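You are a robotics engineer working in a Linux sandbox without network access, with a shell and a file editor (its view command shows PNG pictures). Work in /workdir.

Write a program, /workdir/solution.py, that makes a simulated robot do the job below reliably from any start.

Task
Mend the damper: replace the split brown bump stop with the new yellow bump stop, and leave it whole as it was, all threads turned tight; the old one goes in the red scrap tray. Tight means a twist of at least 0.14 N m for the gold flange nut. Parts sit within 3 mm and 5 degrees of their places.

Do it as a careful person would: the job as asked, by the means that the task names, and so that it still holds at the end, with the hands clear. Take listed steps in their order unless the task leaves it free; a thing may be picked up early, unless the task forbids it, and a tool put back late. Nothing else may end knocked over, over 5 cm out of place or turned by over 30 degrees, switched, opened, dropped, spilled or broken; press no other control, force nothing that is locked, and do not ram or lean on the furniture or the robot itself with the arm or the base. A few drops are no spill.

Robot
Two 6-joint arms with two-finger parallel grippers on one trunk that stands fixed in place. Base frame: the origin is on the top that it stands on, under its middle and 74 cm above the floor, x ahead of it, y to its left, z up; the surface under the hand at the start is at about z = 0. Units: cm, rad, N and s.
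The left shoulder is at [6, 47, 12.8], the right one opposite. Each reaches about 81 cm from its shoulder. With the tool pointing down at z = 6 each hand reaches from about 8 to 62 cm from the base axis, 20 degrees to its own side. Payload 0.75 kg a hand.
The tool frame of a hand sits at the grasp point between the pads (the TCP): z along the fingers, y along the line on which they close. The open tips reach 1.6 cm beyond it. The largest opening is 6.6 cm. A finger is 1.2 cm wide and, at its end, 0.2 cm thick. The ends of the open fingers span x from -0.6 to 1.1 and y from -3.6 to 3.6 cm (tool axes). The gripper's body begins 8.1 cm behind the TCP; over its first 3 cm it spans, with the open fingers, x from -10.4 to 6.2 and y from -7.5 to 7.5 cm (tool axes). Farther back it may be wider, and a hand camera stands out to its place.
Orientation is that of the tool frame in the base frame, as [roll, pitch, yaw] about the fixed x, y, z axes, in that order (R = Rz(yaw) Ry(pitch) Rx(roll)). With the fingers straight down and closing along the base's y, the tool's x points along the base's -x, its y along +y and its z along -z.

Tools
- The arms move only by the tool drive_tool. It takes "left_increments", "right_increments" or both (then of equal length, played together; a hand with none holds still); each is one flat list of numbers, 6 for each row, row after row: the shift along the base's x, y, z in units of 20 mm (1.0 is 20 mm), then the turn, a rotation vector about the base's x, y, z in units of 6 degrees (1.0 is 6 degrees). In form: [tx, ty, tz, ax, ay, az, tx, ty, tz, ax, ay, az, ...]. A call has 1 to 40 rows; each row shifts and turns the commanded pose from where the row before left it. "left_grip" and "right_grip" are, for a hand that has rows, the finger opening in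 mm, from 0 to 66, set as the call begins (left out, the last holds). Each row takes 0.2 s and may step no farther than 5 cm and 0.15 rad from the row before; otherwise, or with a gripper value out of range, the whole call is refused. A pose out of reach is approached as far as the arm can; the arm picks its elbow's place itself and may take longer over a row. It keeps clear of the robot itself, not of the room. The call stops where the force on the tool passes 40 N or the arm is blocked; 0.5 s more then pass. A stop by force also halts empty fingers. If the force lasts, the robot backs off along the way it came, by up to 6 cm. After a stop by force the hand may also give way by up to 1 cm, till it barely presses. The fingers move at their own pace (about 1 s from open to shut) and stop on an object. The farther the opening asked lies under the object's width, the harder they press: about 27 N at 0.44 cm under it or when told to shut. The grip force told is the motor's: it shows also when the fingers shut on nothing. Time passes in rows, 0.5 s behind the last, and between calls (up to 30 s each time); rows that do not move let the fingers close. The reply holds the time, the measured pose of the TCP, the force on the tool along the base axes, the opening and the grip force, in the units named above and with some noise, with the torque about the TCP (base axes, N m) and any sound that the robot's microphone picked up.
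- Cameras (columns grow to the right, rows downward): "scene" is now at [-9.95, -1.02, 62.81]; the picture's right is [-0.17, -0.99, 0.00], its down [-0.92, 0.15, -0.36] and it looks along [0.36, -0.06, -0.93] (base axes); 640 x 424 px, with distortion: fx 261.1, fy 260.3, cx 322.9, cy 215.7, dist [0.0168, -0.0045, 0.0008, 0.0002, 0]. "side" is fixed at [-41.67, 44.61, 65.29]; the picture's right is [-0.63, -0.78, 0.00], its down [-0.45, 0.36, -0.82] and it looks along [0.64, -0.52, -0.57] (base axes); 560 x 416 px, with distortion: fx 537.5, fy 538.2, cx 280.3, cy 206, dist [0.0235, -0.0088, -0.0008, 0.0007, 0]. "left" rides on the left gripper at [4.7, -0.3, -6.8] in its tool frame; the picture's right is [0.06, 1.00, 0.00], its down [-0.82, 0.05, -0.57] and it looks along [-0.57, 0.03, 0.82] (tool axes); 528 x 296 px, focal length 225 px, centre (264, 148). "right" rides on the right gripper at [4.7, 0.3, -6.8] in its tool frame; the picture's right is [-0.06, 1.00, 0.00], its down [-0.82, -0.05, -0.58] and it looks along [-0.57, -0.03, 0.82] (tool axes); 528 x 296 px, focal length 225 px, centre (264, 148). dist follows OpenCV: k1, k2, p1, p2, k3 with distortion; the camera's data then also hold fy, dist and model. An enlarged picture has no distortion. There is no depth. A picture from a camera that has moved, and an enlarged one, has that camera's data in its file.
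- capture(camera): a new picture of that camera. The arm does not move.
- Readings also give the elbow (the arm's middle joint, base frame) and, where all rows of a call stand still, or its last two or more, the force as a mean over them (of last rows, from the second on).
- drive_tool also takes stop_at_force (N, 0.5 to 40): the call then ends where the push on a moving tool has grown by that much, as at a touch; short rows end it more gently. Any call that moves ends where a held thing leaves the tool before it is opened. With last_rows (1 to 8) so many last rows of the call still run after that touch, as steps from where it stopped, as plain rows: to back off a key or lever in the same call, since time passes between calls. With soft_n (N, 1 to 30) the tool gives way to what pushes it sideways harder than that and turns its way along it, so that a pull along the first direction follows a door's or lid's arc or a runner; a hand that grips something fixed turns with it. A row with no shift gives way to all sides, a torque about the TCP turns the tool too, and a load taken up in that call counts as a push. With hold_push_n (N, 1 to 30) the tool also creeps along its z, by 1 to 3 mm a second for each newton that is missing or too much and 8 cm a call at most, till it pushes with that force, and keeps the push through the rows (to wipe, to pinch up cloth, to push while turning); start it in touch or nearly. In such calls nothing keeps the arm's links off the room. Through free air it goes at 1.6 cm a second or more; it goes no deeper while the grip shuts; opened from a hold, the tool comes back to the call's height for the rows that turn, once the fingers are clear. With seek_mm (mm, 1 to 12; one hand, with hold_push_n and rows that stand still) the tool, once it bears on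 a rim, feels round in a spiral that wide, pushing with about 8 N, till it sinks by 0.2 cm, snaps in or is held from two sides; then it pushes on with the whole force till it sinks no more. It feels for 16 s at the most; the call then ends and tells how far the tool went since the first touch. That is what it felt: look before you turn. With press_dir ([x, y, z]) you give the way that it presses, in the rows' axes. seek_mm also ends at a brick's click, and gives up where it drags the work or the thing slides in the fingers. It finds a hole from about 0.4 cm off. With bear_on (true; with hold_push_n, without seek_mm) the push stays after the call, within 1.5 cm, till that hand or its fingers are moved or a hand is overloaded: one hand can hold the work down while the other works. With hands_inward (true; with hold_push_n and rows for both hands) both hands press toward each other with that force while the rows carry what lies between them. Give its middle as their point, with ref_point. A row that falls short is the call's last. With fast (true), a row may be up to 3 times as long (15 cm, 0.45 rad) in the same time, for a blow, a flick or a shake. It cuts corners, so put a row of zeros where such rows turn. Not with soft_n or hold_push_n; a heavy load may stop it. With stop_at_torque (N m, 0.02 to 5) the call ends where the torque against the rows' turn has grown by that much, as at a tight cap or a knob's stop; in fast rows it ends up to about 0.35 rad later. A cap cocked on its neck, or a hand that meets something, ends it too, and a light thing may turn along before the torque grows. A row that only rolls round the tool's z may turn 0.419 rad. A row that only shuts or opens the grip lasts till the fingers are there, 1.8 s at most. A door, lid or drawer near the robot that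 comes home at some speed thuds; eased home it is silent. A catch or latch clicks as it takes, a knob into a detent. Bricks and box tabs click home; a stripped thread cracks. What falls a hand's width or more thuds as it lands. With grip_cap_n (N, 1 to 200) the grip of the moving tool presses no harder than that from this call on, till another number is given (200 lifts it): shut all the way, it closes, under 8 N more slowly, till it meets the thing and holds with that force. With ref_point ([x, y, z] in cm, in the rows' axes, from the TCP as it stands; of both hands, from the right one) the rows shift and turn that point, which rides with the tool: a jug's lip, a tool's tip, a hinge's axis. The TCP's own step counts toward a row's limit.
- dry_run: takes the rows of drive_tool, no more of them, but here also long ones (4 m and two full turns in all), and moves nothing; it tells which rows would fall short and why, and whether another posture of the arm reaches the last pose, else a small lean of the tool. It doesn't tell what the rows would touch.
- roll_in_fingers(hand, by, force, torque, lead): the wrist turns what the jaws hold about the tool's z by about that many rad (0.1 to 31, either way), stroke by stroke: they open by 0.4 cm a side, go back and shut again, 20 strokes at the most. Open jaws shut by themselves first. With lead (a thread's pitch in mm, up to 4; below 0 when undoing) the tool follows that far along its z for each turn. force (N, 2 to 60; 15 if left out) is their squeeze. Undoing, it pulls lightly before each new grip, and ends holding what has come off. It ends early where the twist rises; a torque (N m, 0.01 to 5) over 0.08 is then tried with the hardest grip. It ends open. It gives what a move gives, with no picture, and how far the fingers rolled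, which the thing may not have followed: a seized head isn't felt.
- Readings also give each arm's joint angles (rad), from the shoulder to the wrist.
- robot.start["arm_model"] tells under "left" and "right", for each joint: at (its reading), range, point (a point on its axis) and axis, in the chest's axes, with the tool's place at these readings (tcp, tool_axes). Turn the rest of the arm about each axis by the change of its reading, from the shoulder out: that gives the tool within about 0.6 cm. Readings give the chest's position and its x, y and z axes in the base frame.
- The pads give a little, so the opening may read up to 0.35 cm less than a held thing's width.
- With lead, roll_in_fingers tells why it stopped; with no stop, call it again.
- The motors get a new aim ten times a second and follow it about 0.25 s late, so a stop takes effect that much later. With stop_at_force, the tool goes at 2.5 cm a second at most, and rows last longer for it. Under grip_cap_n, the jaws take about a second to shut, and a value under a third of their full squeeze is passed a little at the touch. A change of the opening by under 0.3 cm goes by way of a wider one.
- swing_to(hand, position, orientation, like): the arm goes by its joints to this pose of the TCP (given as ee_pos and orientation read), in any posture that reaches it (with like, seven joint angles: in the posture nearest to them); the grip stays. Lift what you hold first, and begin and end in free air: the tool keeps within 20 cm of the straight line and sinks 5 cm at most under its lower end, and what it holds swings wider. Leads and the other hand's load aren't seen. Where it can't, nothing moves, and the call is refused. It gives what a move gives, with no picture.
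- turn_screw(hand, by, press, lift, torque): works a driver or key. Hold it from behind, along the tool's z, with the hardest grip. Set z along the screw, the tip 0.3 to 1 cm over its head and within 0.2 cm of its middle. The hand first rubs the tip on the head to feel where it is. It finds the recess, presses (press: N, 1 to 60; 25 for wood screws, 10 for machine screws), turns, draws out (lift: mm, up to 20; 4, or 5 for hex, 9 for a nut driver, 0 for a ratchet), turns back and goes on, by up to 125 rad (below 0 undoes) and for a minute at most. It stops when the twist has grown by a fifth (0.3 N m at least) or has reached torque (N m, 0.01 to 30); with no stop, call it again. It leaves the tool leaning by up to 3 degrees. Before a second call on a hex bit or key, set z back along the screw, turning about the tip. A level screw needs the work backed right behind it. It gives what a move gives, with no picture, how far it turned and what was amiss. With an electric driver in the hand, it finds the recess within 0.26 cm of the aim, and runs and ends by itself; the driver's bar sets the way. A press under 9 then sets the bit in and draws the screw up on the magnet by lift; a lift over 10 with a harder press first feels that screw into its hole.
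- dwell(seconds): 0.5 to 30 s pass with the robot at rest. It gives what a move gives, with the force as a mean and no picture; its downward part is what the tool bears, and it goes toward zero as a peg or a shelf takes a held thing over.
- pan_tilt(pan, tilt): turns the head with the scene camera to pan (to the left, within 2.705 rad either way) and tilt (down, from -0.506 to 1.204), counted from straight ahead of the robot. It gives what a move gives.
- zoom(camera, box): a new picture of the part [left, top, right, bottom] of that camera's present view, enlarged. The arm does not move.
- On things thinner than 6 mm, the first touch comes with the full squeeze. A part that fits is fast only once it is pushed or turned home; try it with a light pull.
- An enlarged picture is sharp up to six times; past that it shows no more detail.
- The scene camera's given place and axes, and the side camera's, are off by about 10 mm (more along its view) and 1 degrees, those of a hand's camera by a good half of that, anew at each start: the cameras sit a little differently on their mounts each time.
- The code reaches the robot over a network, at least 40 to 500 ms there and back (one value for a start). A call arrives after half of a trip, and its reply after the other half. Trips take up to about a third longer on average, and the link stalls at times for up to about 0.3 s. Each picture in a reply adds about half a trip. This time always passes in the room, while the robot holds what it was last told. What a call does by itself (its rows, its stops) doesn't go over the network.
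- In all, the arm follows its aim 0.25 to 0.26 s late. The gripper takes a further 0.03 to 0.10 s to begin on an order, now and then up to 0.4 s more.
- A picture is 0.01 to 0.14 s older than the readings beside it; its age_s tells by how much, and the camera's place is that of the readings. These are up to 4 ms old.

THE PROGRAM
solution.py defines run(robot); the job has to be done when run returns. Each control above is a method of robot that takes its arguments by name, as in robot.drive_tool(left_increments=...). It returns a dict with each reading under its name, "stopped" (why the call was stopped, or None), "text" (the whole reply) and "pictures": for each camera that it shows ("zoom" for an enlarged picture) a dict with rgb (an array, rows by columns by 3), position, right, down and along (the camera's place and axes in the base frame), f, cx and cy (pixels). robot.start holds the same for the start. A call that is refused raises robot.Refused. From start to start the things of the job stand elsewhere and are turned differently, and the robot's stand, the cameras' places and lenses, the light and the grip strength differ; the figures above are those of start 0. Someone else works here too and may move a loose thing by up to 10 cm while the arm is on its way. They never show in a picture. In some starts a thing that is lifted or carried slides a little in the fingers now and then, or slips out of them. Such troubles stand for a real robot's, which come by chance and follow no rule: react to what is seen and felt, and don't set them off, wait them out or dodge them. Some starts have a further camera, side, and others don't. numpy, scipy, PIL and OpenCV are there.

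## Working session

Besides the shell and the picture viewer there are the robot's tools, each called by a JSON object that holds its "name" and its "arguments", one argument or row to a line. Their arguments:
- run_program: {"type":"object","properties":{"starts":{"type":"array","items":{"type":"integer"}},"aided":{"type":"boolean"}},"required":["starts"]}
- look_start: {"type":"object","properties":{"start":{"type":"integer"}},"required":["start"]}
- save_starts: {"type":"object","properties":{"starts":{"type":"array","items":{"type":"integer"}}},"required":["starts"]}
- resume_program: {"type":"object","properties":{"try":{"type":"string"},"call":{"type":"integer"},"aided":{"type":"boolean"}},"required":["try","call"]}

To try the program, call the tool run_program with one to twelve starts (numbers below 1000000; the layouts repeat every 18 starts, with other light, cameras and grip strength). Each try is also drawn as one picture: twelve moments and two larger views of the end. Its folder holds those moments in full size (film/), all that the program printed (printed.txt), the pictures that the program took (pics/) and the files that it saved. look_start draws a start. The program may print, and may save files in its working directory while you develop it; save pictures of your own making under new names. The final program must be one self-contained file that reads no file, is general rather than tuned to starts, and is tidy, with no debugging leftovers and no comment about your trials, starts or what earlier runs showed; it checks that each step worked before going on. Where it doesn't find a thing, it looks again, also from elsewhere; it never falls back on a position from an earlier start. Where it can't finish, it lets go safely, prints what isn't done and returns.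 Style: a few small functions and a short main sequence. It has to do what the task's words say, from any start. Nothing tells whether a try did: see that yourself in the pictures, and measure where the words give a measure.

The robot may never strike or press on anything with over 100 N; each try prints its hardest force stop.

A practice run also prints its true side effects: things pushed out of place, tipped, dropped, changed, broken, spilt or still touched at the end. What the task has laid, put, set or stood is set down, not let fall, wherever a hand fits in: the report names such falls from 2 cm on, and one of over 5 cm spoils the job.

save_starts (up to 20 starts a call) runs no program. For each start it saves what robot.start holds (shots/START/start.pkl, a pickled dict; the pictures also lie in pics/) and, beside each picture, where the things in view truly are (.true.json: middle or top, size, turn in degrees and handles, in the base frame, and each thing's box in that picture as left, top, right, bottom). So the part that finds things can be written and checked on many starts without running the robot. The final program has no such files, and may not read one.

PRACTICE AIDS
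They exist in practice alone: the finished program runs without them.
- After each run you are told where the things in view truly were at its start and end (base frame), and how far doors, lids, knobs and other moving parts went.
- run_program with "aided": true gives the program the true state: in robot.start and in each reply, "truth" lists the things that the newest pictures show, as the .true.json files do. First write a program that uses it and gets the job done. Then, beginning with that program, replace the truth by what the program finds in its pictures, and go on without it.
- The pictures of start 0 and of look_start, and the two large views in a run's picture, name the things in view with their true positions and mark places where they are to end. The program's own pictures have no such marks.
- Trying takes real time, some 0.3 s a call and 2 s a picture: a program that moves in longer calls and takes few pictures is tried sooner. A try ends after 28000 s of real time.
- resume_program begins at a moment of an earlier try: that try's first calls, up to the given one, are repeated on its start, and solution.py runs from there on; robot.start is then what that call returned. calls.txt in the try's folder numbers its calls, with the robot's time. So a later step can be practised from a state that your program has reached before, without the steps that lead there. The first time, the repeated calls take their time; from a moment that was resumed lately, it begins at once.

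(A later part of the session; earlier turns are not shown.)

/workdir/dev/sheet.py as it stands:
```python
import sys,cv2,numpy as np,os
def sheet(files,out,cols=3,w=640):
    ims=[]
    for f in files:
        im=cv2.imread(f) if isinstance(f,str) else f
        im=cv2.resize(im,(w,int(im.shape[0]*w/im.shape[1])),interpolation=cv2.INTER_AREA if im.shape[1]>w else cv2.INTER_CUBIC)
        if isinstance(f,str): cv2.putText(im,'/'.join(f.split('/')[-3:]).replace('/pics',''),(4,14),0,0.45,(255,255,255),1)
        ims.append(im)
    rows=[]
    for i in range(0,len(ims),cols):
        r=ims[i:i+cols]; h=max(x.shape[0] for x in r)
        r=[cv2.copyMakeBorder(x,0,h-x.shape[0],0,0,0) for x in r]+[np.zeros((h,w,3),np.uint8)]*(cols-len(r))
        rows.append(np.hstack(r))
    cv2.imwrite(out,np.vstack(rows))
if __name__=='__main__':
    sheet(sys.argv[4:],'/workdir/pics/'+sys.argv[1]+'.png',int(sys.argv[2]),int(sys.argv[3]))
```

```bash
cd /workdir && a=runs/027_start19; python3 dev/sheet.py a 3 500 $a/fit_028.jpg $a/fit_030.jpg $a/fit_031.jpg; sed -n '/^\[90 /,/> set_down/p' $a/trace.txt | sed 's/ \+/ /g' | cut -c1-130 | head -40; sed -n '/^\[203 /,/> refit mount/p' runs/027_start20/trace.txt | sed 's/ \+/ /g' | cut -c1-130 | head
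```

```text
[90 119s] fit29 <lamb 0.96 [-0.01 -0.02 -0.01 -0. -0.04 -0.04]
[90 119s] fit30 nut_s 0.51 [-0.1 0.28 0.38 -0.02 0.01 0.71]
[90 119s] TROUBLE in inspect right nut the nut is not where it should be
[90 119s] TROUBLE in grip_nut the nut is not where it should be
[90 119s] TROUBLE in unscrew the nut is not where it should be
[90 119s] TROUBLE in lay_aside nut the nut is not where it should be
[90 119s] > draw_back 
[99 132s] fit31 nut_s 0.82 [ 0.12 0.18 0.99 0.08 0.47 -3.21]
[100 132s] fit32 <lamb 0.94 [ 0.26 0.17 0.06 0.15 -0.17 -0.19]
[101 132s] fit33 <lamb 0.96 [ 0.01 0.01 -0.01 -0.02 -0.02 0.01]
[101 132s] fit34 nut_s 0.83 [-0.01 0.02 -0.12 -0.01 0.02 0.15]
[101 132s] inspect right nut 11.22 -3.1
[101 132s] recheck right nut ['nut', 'mount', 'brown stop'] {}
[101 132s] > lay_aside nut
[101 132s] > unscrew 
[101 132s] > over_nut 
[105 137s] fit35 <lamb 0.97 [ 0.14 -0. 0.03 -0. 0. -0.22]
[108 140s] fit36 <lamb 0.96 [-0.21 -0.02 -0.05 -0.01 0.01 0.25]
[109 140s] fit37 <lamb 0.97 [ 0.01 0.01 0.01 0.01 -0.02 0.06]
[109 140s] fit38 nut_s 0.82 [-0.02 0.02 0.04 0.01 0.04 -0.24]
[109 140s] inspect right nut 11.21 -3.3
[114 145s] fit39 <lamb 0.94 [-0.23 -0.15 -0.02 -0.08 0.23 0.18]
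[114 145s] fit40 nut_s 0.93 [ 0.02 0.01 0.02 0.03 0.01 -0.57]
[114 145s] inspect right nut 11.22 -3.9
[122 151s] fit41 <lamb 0.94 [ 0.03 -0.04 0.01 -0.12 0.01 -0.09]
[122 151s] fit42 nut_s 0.91 [ 0.01 0.02 0.03 -0. 0.01 0.27]
[122 151s] inspect right nut 11.23 -3.6
[123 153s] grip_nut 11.23 -4 open 1.59 31.2 q7 2.37 
[124 157s] stroke -0.032 [-0.6 -3.3 -4.1] open 1.59
[125 159s] press 0.0 z 13.56 [-1. 0. -9.6]
[135 170s] fit43 <lamb 0.95 [-0. 0.05 -0. 0.03 -0.02 -0.04]
[135 170s] fit44 nut_s 0.89 [ 0.03 -0.05 -0.09 -0. -0.02 0.03]
[135 170s] inspect right nut 11.35 -61.3
[137 171s] fit45 <lamb 0.95 [-0.01 -0. -0.01 0.02 0. -0. ]
[137 171s] fit46 nut_s 0.90 [ 0.01 -0. -0. 0.08 0. -1.9 ]
[137 171s] inspect right nut 11.36 -63.2
[138 174s] grip_nut 11.36 -63 open 1.63 31.1 q7 2.32 
[139 177s] stroke 0.049 [-1.6 -3.6 -1.1] open 1.59
[140 180s] press 1.82 z 15.76 [ 0. -1.4 -1.2]
[141 181s] close_on nut 1.59 31.1 [ 0.04 0.02 -2.11 0. -0. -0. ]
[203 287s] TROUBLE in press the yellow stop slipped out of the fingers
[203 287s] TROUBLE in put_on right yellow stop the yellow stop slipped out of the fingers
[203 287s] TROUBLE in refit yellow stop the yellow stop slipped out of the fingers
[203 287s] > draw_back 
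[212 301s] fit68 stop_ 0.89 [-0.18 -0.01 0.22 -0.03 -0.38 0.01]
[213 301s] fit69 <lamb 0.91 [-0.26 0. 0.04 0.19 0.43 0.29]
[214 301s] fit70 <lamb 0.94 [ 0.01 0.02 -0.02 -0.03 -0.1 0.08]
[214 301s] fit71 stop_ 0.87 [ 0.01 -0.03 -0. 0. -0.03 0. ]
[214 301s] inspect right yellow stop 2.08 0.0
[214 301s] recheck right yellow stop ['yellow stop'] {}
```

View /workdir/pics/a.png

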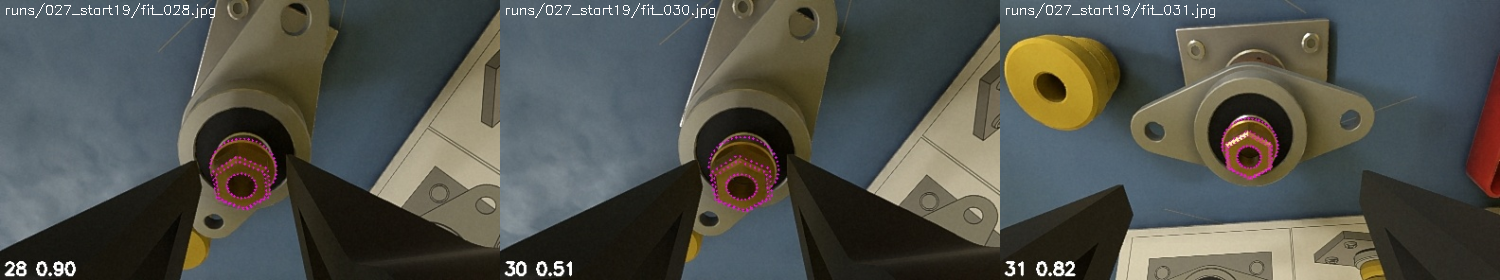

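```bash
cd /workdir && wc -l src/*.py && cat src/h_mend.py
```

```text
   62 src/a_geometry.py
  115 src/b_shapes.py
  131 src/c_vision.py
  197 src/d_hand.py
   82 src/e_find.py
  144 src/f_parts.py
  264 src/g_job.py
  229 src/h_mend.py
 1224 total


# ---------------------------------------------------------------- the job

TIGHT, FIRM = 0.155, 0.18   # the least twist (N m) that is accepted, and the twist aimed at
TRIES = 6


class Job(Bench):
    """The work on the nut, and the steps of the job."""

    def over_nut(self):
        hand, damper = self.right, self.damper
        hand.open(2.8)
        for height in (9, 5):
            hand.travel(damper.frames[hand] @ rise(self.nut.place[2, 3] + height) @ DOWN, 0.3)
            damper.sight(hand, 1.8)
        damper.inspect(hand, self.nut)

    def grip_nut(self, way):
        """Take the nut on the rod by its flats, with the wrist wound back for a stroke (1 tightens, -1 undoes)."""
        hand, nut, grip = self.right, self.nut, self.nut.grips[0]
        hand.open(2.8)
        for looks in range(5):
            at = self.damper.frames[hand] @ nut.place
            now = heading(inv(at) @ hand.tool @ DOWN)
            yaw = way * 60 * ((way * now + np.degrees(WRIST + way * hand.wrist) + 4) // 60)
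            goal = at @ spin(yaw) @ rise(grip.height + grip.ahead) @ DOWN
            if looks and norm(gap(hand.tool, goal)[:3] * [1, 1, 0.7]) < 0.15 and abs(now - yaw) < 3:
                break
            if abs(now - yaw) > 10:
                hand.roll(np.radians(now - yaw))
            hand.move(goal, 0.1, pace=1)
            self.damper.inspect(hand, nut)
        hand.drive(rest=4, opening=0)
        if not hand.holds(grip):
            raise Trouble("the fingers missed the nut")

    def stroke(self, way, **options):
        """Turn the gripped nut as far as the wrist goes; tells whether it was stopped."""
        hand, before = self.right, self.right.wrist
        stopped = hand.roll(way * WRIST - before, **options)
        angle = hand.wrist - before
        height = np.clip(self.nut.place[2, 3] - PITCH * angle / 2 / np.pi, self.nut.seat, ON_TIP)
        self.nut.place = rise(height) @ spin(heading(self.nut.place) - np.degrees(angle))
        return stopped

    def unscrew(self):
        """Undo the nut till a light pull takes it off the rod."""
        hand, nut = self.right, self.nut
        self.over_nut()
        for _ in range(14):
            self.grip_nut(-1)
            self.stroke(-1)
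            if nut.place[2, 3] > ON_TIP - 0.1 and hand.press(UP) > 0.7:
                hand.close_on(nut, hand.tool @ rise(nut.grips[0].height + nut.grips[0].ahead) @ DOWN)
                return self.damper.parts.remove(nut)
        raise Trouble("the nut does not come off")

    def start_nut(self):
        """Give the nut on the rod's tip its first turn, and feel that the thread has caught."""
        self.stroke(1, hold_push_n=3, press_dir=[0, 0, -1])
        if self.right.press(UP, seconds=1.6) > 0.6:
            self.damper.parts.remove(self.nut)
            raise Trouble("the nut has not caught the thread")

    def tighten(self):
        """Run the nut down, then turn it on in small steps till the twist, less the wrist's own, is enough."""
        hand, nut, idle = self.right, self.nut, [0.03]
        for _ in range(16):
            self.grip_nut(1)
            if not self.stroke(1, swing=0.15, stop_at_torque=0.07):
                idle.append(hand.twist)
            elif nut.place[2, 3] > nut.seat + 0.25:
                self.stroke(-1)
            else:
                twists, peak = [0, 0], 0
                while peak < FIRM and hand.wrist < WRIST and hand.holds(nut.grips[0]):
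                    hand.roll(0.04, rest=4)
                    twists.append(hand.twist - max(np.median(idle), 0.02))
                    peak = max(peak, np.median(twists[-3:]))
                if peak >= TIGHT:
                    return
        raise Trouble("the nut does not get tight")

    def pick(self, hand, part):
        """Get a part into a hand, from wherever it is."""
        if part not in self.damper.parts:
            self.fetch(hand, part)
        elif part is self.nut:
            self.unscrew()
        else:
            self.take_off(hand, part)

    def fitted(self, part):
        """Whether a part was last seen in its place, or for the nut, on its thread."""
        highest = ON_TIP - 0.1 if part is self.nut else part.seat + 0.6
        return part in self.damper.parts and part.place[2, 3] < highest

    def straighten(self, mount):
        """Turn the mount on the rod till it is in line with the foot."""
        for _ in range(3):
            if abs(wrap(heading(mount.place), 180)) < 2:
                return
            self.grip_on_rod(self.right, mount)
            self.right.roll(np.radians(wrap(heading(mount.place), 180)), swing=0.1, rest=2)
            mount.place = rise(mount.seat)
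            self.leave(mount, height=False)
        raise Trouble("the mount stays askew")

    def leave(self, part, height=True):
        """Let go on the rod, and see from above how a part sits."""
        hand, above = self.right, self.damper.frames[self.right] @ rise(CLEAR + 1)
        hand.let_go()
        hand.drive(above[:3, 2] * (above[2, 3] - hand.tool[2, 3]), pace=1)
        hand.travel(above @ DOWN, 0.5)
        self.damper.sight(hand, 1.8)
        self.damper.inspect(hand, part, height)

    def in_tray(self, part):
        if part in self.damper.parts:
            return False
        self.find_tray()
        if part.at is None:
            self.find(part)
        return np.all(np.abs(carry(inv(self.tray), part.middle(part.at))[:2]) < np.array(TRAY_SIZE) / 2 - 1)

    def tray_floor(self, hand):
        """Go over the tray, and make sure that its floor is below."""
        floor = hand.bench(self.tray[:3, 3]) @ rise(TRAY_FLOOR)
        hand.travel(nudged(self.choose_rest(hand, floor), UP * 8) @ inv(hand.held))
        if not tinted(hand.look(floor[:3, 3], 12), carry(floor, ring(5, 0)), "red", 0.6):
            raise Trouble("the tray is not where it should be")
        return floor

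    def look_around(self, part):
        for hand in (self.left, self.right):
            hand.calibrate()
        self.find_damper()
        self.right.go_home()
        self.backdrop = things_behind(self.head.look(MIDDLE, 32), MIDDLE[0] + 8)
        self.find_tray()
        self.find(part)

    def lay_aside(self, part):
        self.pick(self.right, part)
        self.set_down(self.right, self.free_spot(self.right))

    def scrap(self, part):
        if not self.in_tray(part):
            self.pick(self.left, part)
            self.set_down(self.left, self.tray_floor(self.left))
            self.left.go_home()
        if not self.in_tray(part):
            raise Trouble(f"the {part.name} is not in the tray")

    def refit(self, part):
        if not self.fitted(part):
            self.pick(self.right, part)
            self.put_on(self.right, part)
            self.leave(part)
        if not self.fitted(part):
            raise Trouble(f"the {part.name} is not in its place")
        part.place[2, 3] = part.seat
        if part is self.mount:
            self.straighten(part)

    def screw_on(self, nut):
        def askew():
            return abs(wrap(heading(self.mount.place), 180)) > 4

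        if not self.fitted(nut):
            self.pick(self.right, nut)
            self.put_on(self.right, nut)
            self.start_nut()
        elif askew():
            self.over_nut()
            self.grip_nut(-1)
            self.stroke(-1)
            self.leave(self.mount, height=False)
            self.straighten(self.mount)
        if self.right.load is None:
            self.over_nut()
        self.tighten()
        self.leave(self.mount, height=False)
        self.damper.inspect(self.right, nut)
        if nut.place[2, 3] > nut.seat + 0.25:
            raise Trouble("the nut is not on its seat")
        if askew():
            raise Trouble("the mount has turned with the nut")

    def draw_back(self):
        """Raise the hands, and set down what they hold."""
        for hand in (self.left, self.right):
            if not hand.load:
                hand.let_go()
            hand.drive(UP * max(CLEAR - hand.lowest(hand.tool), 0), pace=1, soft_n=3)
            if hand.load:
                self.set_down(hand, self.free_spot(hand))
            hand.go_home()

    def attempt(self, step, part):
        """Do a step; after a trouble, draw back, see anew where the part is, and try again."""
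        for tried in range(TRIES):
            try:
                if tried:
                    self.draw_back()
                if tried and step != self.look_around:
                    self.right.open(WIDE)
                    self.damper.recheck(self.right, part)
                step(part)
                return True
            except (Trouble, self.right.robot.Refused) as trouble:
                print(f"{step.__name__}: {trouble}")
        return False


def run(robot):
    job = Job(robot)
    steps = [(job.look_around, job.new), (job.lay_aside, job.nut), (job.lay_aside, job.mount), (job.scrap, job.old),
             (job.refit, job.new), (job.refit, job.mount), (job.screw_on, job.nut)]
    while steps and job.attempt(*steps[0]):
        steps.pop(0)
    for step, part in steps:
        print(f"Not done: {step.__name__.replace('_', ' ')} ({part.name})")
    try:
        job.draw_back()
    except (Trouble, robot.Refused) as trouble:
        print(f"Not done: drawing the hands back ({trouble})")
```

```bash
cd /workdir && cat src/f_parts.py src/g_job.py
```

```text
# ---------------------------------------------------------------- the damper and its parts

# Where the fingers take a part: the height on its axis, how far that lies ahead of the TCP,
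# the width there, and the turns about its axis at which they fit.
Grip = namedtuple("Grip", "height ahead width yaws")
ANY_YAW = range(0, 360, 15)


class Part:
    """A part of the damper: how it looks, where it sits on the rod and how the fingers take it."""

    def __init__(self, name, shape, colour, *, seat, height, span, period, grips, lean, rests):
        self.name, self.shape, self.colour = name, shape, colour
        self.seat, self.height, self.span = seat, height, span      # span: its largest radius
        self.period = period        # the turn after which it looks the same; 0 if it is round
        self.grips = grips          # for when it is upright, and for when it is not
        self.lean = lean            # how far it may lean in the fingers for what is to be done with it
        self.rests = rests          # the tilts at which it lies still, and from how far beyond it settles into each
        self.freedom = dict(turn=10 if period else 0.1, catch=3 if span < 2 else 9)     # for fitting its shape
        self.place = rise(seat)     # its pose on the damper
        self.at = None              # its pose where it was last seen on the bench

    def middle(self, at):
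        return carry(at, UP * self.height / 2)

    def body(self, at):
        return np.vstack(bodies(self.shape, at))

    def grip_for(self, at):
        return self.grips[int(slant(at) > 40)]

    def resting(self, bench, turn):
        """Its pose when, turned so, it touches the bench over the origin of a frame on it."""
        return bench @ pose(-np.r_[self.middle(turn)[:2], self.body(turn)[:, 2].min()]) @ turn

    def fit(self, view, guess, reach, tilt=1.5, any_turn=False):
        turns = np.arange(-self.period / 2, self.period / 2, 10) if any_turn and self.period else (0,)
        at, support = locate(view, self.shape, guess, reach, min(reach, 1.5), turns, tilt, **self.freedom)
        return at, support * tinted(view, self.body(at), self.colour)

    def sight(self, view, guess, reach, **options):
        at, support = self.fit(view, guess, reach, **options)
        if support < SURE:
            raise Trouble(f"the {self.name} is not where it should be")
        return at

    def identify(self, view, bench, reach):
        """Its pose if it lies, in any way, within `reach` of the origin of a frame on the bench; else None."""
        fits = [(0.7, None)]
        for tilt in self.rests:
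            yaws = range(0, 360 if tilt % 180 else self.period or 1, 10)
            rolls = (0, self.period / 2) if self.period and tilt % 180 else (0,)
            guesses = [self.resting(bench, spin(yaw) @ tip(tilt) @ spin(roll)) for yaw in yaws for roll in rolls]
            start = self.middle(guesses[0])

            def grounded(at):
                return view.on_level(view.pixel(self.middle(at)), start[2])

            middle = grounded(match(view, self.shape, guesses, reach))
            steps = [middle - start + (view.eye - middle) * nearer for nearer in (-0.04, 0, 0.04)]
            at = match(view, self.shape, [nudged(guess, step) for guess in guesses for step in steps], 0.8)
            at, support = refine(view, self.shape, at, 4 if tilt else 1.5, **self.freedom)
            shift, distance = grounded(at) - self.middle(at), norm(view.eye - start)
            if abs(shift[2]) < 0.1 * distance + 0.5 and tinted(view, self.body(at), self.colour):
                if distance > 30:       # from afar, the bench tells the distance better than the size does
                    at = nudged(at, shift)
                if tilt == 0 and support > 0.65:
                    return at
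                fits.append((support, at))
        return max(fits, key=lambda fit: fit[0])[1]


class Damper:
    """The stand and the parts on it, the topmost first. Each hand has its own idea of where it is."""

    def __init__(self, parts):
        self.parts, self.frames = list(parts), {}

    def shape(self, without=None):
        layers = [(blank(part.shape) if part is without or part.shape is nut_shape else part.shape, part.place)
                  for part in self.parts]
        top = max([part.seat + part.height for part in self.parts], default=1.8)
        rod = [(rod_shape(top), np.eye(4))] if top < ROD_TIP - 0.5 else []
        return stack(*rod, *layers, (foot_shape, np.eye(4)))

    def fit(self, view, frame, reach, tilt, without):
        shape = self.shape(without)
        if reach > 2:
            frame, reach, tilt = locate(view, shape, frame, reach, 2.0)[0], 1.2, 6
        return locate(view, shape, frame, reach, reach / 2, (-5, 0, 5) if tilt > 3 else (0,), tilt, 2 * tilt)

    def sight(self, hand, reach=0.8, tilt=1.5, without=None):
        """Look where the damper stands; gives the picture."""
        view = hand.look(carry(self.frames[hand], UP * 7), 5.5 + reach)
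        frame, support = self.fit(view, self.frames[hand], reach, tilt, without)
        if support < 0.8 and self.follow_turn(view, frame if support > 0.45 else self.frames[hand]):
            frame, support = self.fit(view, self.frames[hand], reach, tilt, without)
        if support < SURE:
            raise Trouble(f"the {hand.side} hand does not see the damper")
        self.frames[hand] = frame
        return view

    def follow_turn(self, view, frame):
        """See whether the mount has turned on the rod, as it may along with the nut."""
        for part in self.parts:
            if part.shape is mount_shape:
                at, support = part.fit(view, frame @ part.place, 1.5, any_turn=True)
                if support > 0.7 and abs(heading(inv(frame @ part.place) @ at)) > 3:
                    part.place = rise(part.place[2, 3]) @ spin(heading(inv(frame) @ at))
                    return True
        return False

    def meet(self, hand, lookout):
        """A thorough sight of the damper, which also shows how far the hand's readings are off the level."""
        for reach in (5, 2.5):
            hand.travel(self.frames[hand] @ lookout, 0.5)
            self.sight(hand, reach)
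        hand.level = self.frames[hand] @ spin(-heading(self.frames[hand]))
        hand.level[:2, 3] = 0

    def inspect(self, hand, part, height=True):
        """Measure how a part is turned on the rod, and how high it sits."""
        view, frame = self.sight(hand, without=part), self.frames[hand]
        at = inv(frame) @ part.sight(view, frame @ part.place, reach=0.6, tilt=0.4, any_turn=True)
        eye, middle = carry(inv(frame), view.eye), part.middle(at)
        on_axis = eye - (middle - eye) * (eye[:2] @ (middle - eye)[:2]) / norm((middle - eye)[:2]) ** 2
        part.place = rise(on_axis[2] - part.height / 2 if height else part.place[2, 3]) @ spin(heading(at))

    def recheck(self, hand, part):
        """See afresh whether a part is on the rod, and where."""
        frame, part.at = self.frames[hand], None
        self.parts = [other for other in self.parts if other is not part]
        hand.travel(frame @ rise(CLEAR + 3) @ DOWN, 0.5)
        view = hand.look(carry(frame, UP * 7), 7)
        for height in np.arange(part.seat, ROD_TIP, 1.5):
            at, support = part.fit(view, frame @ rise(height), 1.5, any_turn=True)
            place = inv(frame) @ at
            if support > 0.75 and norm(place[:2, 3]) < 1.3 and part.seat - 1 < place[2, 3] < ROD_TIP + 1:
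                part.place = rise(place[2, 3]) @ spin(heading(place))
                self.parts.insert(0, part)
                self.sight(hand, 1.8)
                return self.inspect(hand, part)


# ---------------------------------------------------------------- handling the parts

PITCH = 0.15            # of the rod's thread
ON_TIP = 11.35          # the height of the nut when it lies free on the rod's tip
MIDDLE = np.array([18.0, 0.0, 0.0])
POLE = np.vstack([ring(5, 9, count=12)] + [ring(2.5, z, (2 - z / 4.5, 0), count=8) for z in range(12, 36, 3)])


class Bench:
    """The robot at its bench: what is where, and how to move a part from place to place."""

    def __init__(self, robot):
        self.head, self.left, self.right = Head(robot), Hand(robot, "left"), Hand(robot, "right")
        stop = dict(seat=1.8, height=5.5, span=2.3, period=0, rests={0: 12, 79: 40, 180: 20},
                    grips=(Grip(4.5, 0.2, 4.6, ANY_YAW), Grip(4.4, 0.8, 4.6, ANY_YAW)))
        self.old = Part("brown stop", stop_shape, "brown", lean=180, **stop)
        self.new = Part("yellow stop", stop_shape, "yellow", lean=13, **stop)
        self.mount = Part("mount", mount_shape, "pale", seat=8.0, height=2.4, span=5.6, period=180,
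                          lean=13, rests={0: 84, 180: 40},
                          grips=(Grip(1.6, 1.0, 4.8, (0, 180)), Grip(0.4, 0.7, 5.2, (90, 270))))
        self.nut = Part("nut", nut_shape, "yellow", seat=10.4, height=1.1, span=1.1, period=60,
                        lean=4, rests={0: 44, 104: 24, 180: 24},
                        grips=(Grip(0.8, 1.25, 1.7, range(0, 360, 60)), Grip(0.1, 1.1, 2.2, ANY_YAW)))
        self.damper = Damper([self.nut, self.mount, self.old])
        self.tray = self.backdrop = None

    def other(self, hand):
        return self.left if hand is self.right else self.right

    def eyes(self):
        """Cameras to search with: the head's first, then each hand's from several places."""
        yield self.head
        for hand in (self.right, self.left):
            hand.go_home()
        yield self.head
        for hand in (self.right, self.left):
            for x, y, yaw in ((14, 14, 0), (24, 20, 90), (24, 12, 170), (20, 10, -90), (14, 0, 0)):
                side = np.sign(hand.shoulder[1])
                hand.travel(pose((x, y * side, 25)) @ spin(yaw * side) @ DOWN, 2)
                yield hand
            hand.go_home()

    def search(self, name, colour, z, radius, span, identify, known=()):
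        """Look, past the known bodies, for a patch of colour in whose close-up `identify` finds a pose."""
        for eye in self.eyes():
            for spot in spots(eye.look(MIDDLE, 32).without(known), colour, z, radius, span):
                at = identify(eye.look(spot, span + 4), spot)
                if at is not None:
                    return at
        raise Trouble(f"the {name} is nowhere to be seen")

    def find_damper(self):
        def identify(view, spot):
            at, support = locate(view, damper.shape(), pose(spot * FLAT), 3, 0, range(-90, 90, 15), 2)
            return pose(view.on_level(view.pixel(at[:3, 3]), 0)) @ spin(heading(at)) if support > SURE else None

        damper = self.damper
        seen = damper.frames[self.right] = self.search("damper", "pale", 5, 4, 7.5, identify)
        damper.meet(self.right, rise(22) @ DOWN)
        true = damper.frames[self.right]
        self.head.calibrate(carry(seen, UP * 9), carry(true, UP * 9))
        damper.frames[self.left] = pose(carry(true, UP * 9) * FLAT) @ spin(heading(true))

    def find(self, part):
        part.at = self.search(part.name, part.colour, part.height * 0.6, part.grips[0].width / 2, part.span + 1,
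                              lambda view, spot: part.identify(view, self.right.bench(spot), 2.5),
                              self.others(self.right, part))

    def find_tray(self):
        for eye in self.eyes():
            tray = red_tray(eye.look(MIDDLE, 32))
            if tray is not None:
                self.tray = tray
                return
        raise Trouble("the red tray is nowhere to be seen")

    def others(self, hand, part):
        """The bodies of the other loose parts, and of the damper unless the part is on it."""
        loose = [other.body(other.at) for other in (self.old, self.new, self.mount, self.nut)
                 if other is not part and other.at is not None]
        return loose if part in self.damper.parts else loose + bodies(self.damper.shape(), self.damper.frames[hand])

    def obstacles(self, hand, part):
        """Points on everything that a hand has to keep clear of while it works on a part."""
        things = [body[::1 + len(body) // 40] for body in self.others(hand, part)]
        rim = polygon(carry(self.tray, rectangle(TRAY_SIZE, TRAY_RIM)), 16)
        return np.vstack([POLE, self.backdrop, *rim, *things])

    def free_spot(self, hand, then=None):
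        """A place with room on the bench, near the damper, that this hand reaches and `then` another."""
        def away(point):
            return norm(GRID - point[:2], axis=2)

        room, damper = room_on_bench(self.head.look(MIDDLE, 32)), away(self.damper.frames[hand][:3, 3])
        cost = 0.2 * damper - np.minimum(room, 10) + 3 * np.maximum(hand.load.span + 2 - room, 0)
        cost += np.maximum(16 - damper, 0) + np.maximum(18 - away(np.zeros(2)), 0)
        cost += np.maximum(abs(GRID[..., 0] - 15) - 11, 0)
        for each in {hand, then or hand}:
            off = abs(away(each.shoulder) - 38)
            cost += 0.3 * np.maximum(off - 8, 0) + 3 * np.maximum(off - 15, 0)
        return hand.bench(np.r_[GRID[np.unravel_index(cost.argmin(), cost.shape)], 0])

    def choose_grasp(self, hand, part, at):
        """The tool's pose on a part, as nearly from the part's top as there is room for, and its cost."""
        grip, around, options = part.grip_for(at), self.obstacles(hand, part), []
        for yaw, lean in product(grip.yaws, range(-180, 180, 5)):
            grasp = spin(yaw) @ rise(grip.height) @ tip(lean) @ DOWN @ rise(-grip.ahead)
            tool = at @ grasp
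            if slant(tool @ DOWN) < (55 if slant(at) > 40 else 40):
                cost = abs(lean) + 50 * (abs(lean) > part.lean) + 1000 * max(0, abs(tool[2, 1]) - 0.12)
                options.append((grasp, cost + hand.awkwardness(tool, grip.width + 2, around)))
        return min(options, key=lambda option: option[1])

    def choose_rest(self, hand, spot):
        """The pose to set the held part down in: as near to upright as the hand can turn it there.

        If that is not upright yet, the part is laid so that the next grasp can be the best."""
        part, around, options = hand.load, self.obstacles(hand, hand.load), []
        hinge = unit(hand.held[1, :3] * FLAT)

        def cost(goal):
            return hand.awkwardness(goal @ inv(hand.held), hand.grip.width + 1.6, around)

        for rest, slack in part.rests.items():
            for off, way in product(range(0, slack + 1, 4), (1, -1)):
                at = part.resting(np.eye(4), pose(turn=hinge * np.radians(way * (rest + off))))
                if slant(at @ inv(hand.held) @ DOWN) < 75:
                    goals = [spot @ spin(yaw) @ at for yaw in ANY_YAW]
                    options.append((4 * rest + 3 * off + min(map(cost, goals)), rest, goals))
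        _, rest, goals = min(options, key=lambda option: option[0])
        return min(goals, key=lambda goal: cost(goal) + (3 * self.choose_grasp(hand, part, goal)[1] if rest else 0))

    def lift(self, hand, part):
        """Take hold of a part that lies on the bench."""
        self.other(hand).go_home()
        hand.open(part.span * 2 + 1.6)
        hand.travel(part.at @ self.choose_grasp(hand, part, part.at)[0] @ rise(-9), 0.5)
        self.survey(hand, part, part.at, 3)
        grasp = self.choose_grasp(hand, part, part.at)[0]
        for back, reach in ((8, 2), (4.5, 1.2), (1.5, 1)):
            hand.travel(part.at @ grasp @ rise(-back), 0.3)
            part.at = part.sight(hand.look(part.middle(part.at), part.span + 2), part.at, reach)
        hand.move(part.at @ grasp, 0.12, pace=1)
        hand.close_on(part, part.at)
        part.at = None

    def survey(self, hand, part, guess, reach):
        """See how a part lies on the bench near a pose."""
        middle = part.middle(guess)
        part.at = part.identify(hand.look(middle, part.span + reach + 1), hand.bench(middle), reach)
        if part.at is None:
            raise Trouble(f"the {part.name} is not where it should be")

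    def set_down(self, hand, spot):
        """Lower the held part till it rests on a spot, let go, and see how it lies."""
        part = hand.load
        for height in (8, 3):
            goal = self.choose_rest(hand, spot)
            hand.travel(nudged(goal, UP * height) @ inv(hand.held), 0.5)
            hand.check_load()
        for _ in range(6):
            if hand.press(-UP) < 0.1:
                break
        if hand.lowest(hand.tool) > spot[2, 3] + 2:
            raise Trouble(f"something is in the way of the {part.name}")
        if part is self.mount and 20 < slant(goal) < 100:
            self.ease_over(hand)
        hand.let_go()
        at = hand.tool @ hand.held
        hand.drive(hand.tool[:3, 2] * -6)
        self.survey(hand, part, at, 2)

    def ease_over(self, hand):
        """With a light grip, let a part that stands on one end swing down flat between the fingers."""
        at = hand.tool @ hand.held
        radius, away, hand.load = hand.load.span, -unit(at[:3, 2] * FLAT), None
        tilts = np.radians(np.linspace(slant(at), 12, 6))
        hand.drive(rest=4, grip_cap_n=5)
        for a, b in zip(tilts, tilts[1:]):
            arc = radius * (1.3 * away * (np.cos(b) - np.cos(a)) + UP * (np.sin(b) - np.sin(a)))
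            if hand.drive(np.r_[arc, np.cross(away, UP) * (a - b) * 0.6], pace=0.3):
                break
        hand.drive(grip_cap_n=200)

    def fetch(self, hand, part):
        """Get a part from the bench into a hand, if need be after righting it or bringing it into reach."""
        for _ in range(5):
            if part.at is None:
                self.find(part)
            costs = {each: self.choose_grasp(each, part, part.at)[1] for each in (hand, self.other(hand))}
            helper = min(costs, key=lambda each: costs[each] + 500 * (each is not hand))
            if costs[helper] > 1400:
                raise Trouble(f"the {part.name} lies where no hand can get at it")
            self.lift(helper, part)
            if helper is hand and slant(DOWN @ hand.held) <= part.lean:
                return
            helper.travel(nudged(helper.tool, UP * 6))
            self.set_down(helper, self.free_spot(helper, then=hand))
        raise Trouble(f"the {part.name} cannot be taken upright")

    def grip_on_rod(self, hand, part):
        damper = self.damper
        self.other(hand).go_home()
        grasp = self.choose_grasp(hand, part, damper.frames[hand] @ part.place)[0]
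        hand.open(WIDE)
        damper.meet(hand, part.place @ grasp @ rise(min(part.place[2, 3] + grasp[2, 3] - 19, -8)))
        if part.period:
            damper.inspect(hand, part, height=False)
        for back in (5, 2):
            hand.move(damper.frames[hand] @ part.place @ grasp @ rise(-back), 0.15 + back / 15, pace=1)
            damper.sight(hand, 1.0)
        hand.move(damper.frames[hand] @ part.place @ grasp, 0.15, pace=1)
        hand.close_on(part, damper.frames[hand] @ part.place)

    def take_off(self, hand, part):
        """Draw a part off the rod."""
        self.grip_on_rod(hand, part)
        self.damper.parts.remove(part)
        hand.drive(UP * (CLEAR - 1 - part.place[2, 3]), pace=0.5, soft_n=2)

    def put_on(self, hand, part):
        """Thread the held part onto the rod and lower it as far as it goes."""
        damper, end = self.damper, ON_TIP if part is self.nut else part.seat

        def place():
            return inv(damper.frames[hand]) @ hand.tool @ hand.held

        def centred(height):
            return damper.frames[hand] @ rise(height) @ spin(yaw) @ inv(hand.held)

        hand.travel(damper.frames[hand] @ rise(CLEAR - (DOWN @ hand.held)[2, 3]) @ DOWN, 0.5)
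        self.check_hold(hand)
        damper.sight(hand, 1.8, tilt=2.5)
        if part is self.nut:
            hand.roll(-WRIST - hand.wrist)
        yaw = heading(place()) - (wrap(heading(place()), 180) if part is self.mount else 0)
        for _ in range(4):
            hand.move(centred(ROD_TIP + 0.7), 0.1, pace=1)
            self.check_hold(hand)
            damper.sight(hand, tilt=1)
            if norm(place()[:2, 3]) < 0.13:
                break
        stalls = 0
        while stalls < 3:
            sunk = hand.press(-UP, 6, 1.6, gap(hand.tool, centred(place()[2, 3])))
            if sunk < 0.3 and place()[2, 3] > end + 0.35:
                self.check_hold(hand)
            if sunk < 0.3 and place()[2, 3] > end + 0.35:
                stalls += 1
                hand.press(-UP, 6, 4, seek_mm=3)
            damper.sight(hand, tilt=0.5)
            if sunk < 0.1 and place()[2, 3] < end + 0.35:
                part.place = rise(end) @ spin(heading(place()))
                return damper.parts.insert(0, part)
        raise Trouble(f"the {part.name} does not go onto the rod")

    def check_hold(self, hand):
        """Make sure that the held part sits well enough in the fingers to go onto the rod."""
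        part = hand.load
        offset = 0.35 if part is self.nut else 2
        if not hand.check_load() or norm(hand.held[:2, 3]) > offset or slant(DOWN @ hand.held) > 1.6 * part.lean:
            raise Trouble(f"the {part.name} has slid in the fingers")
```

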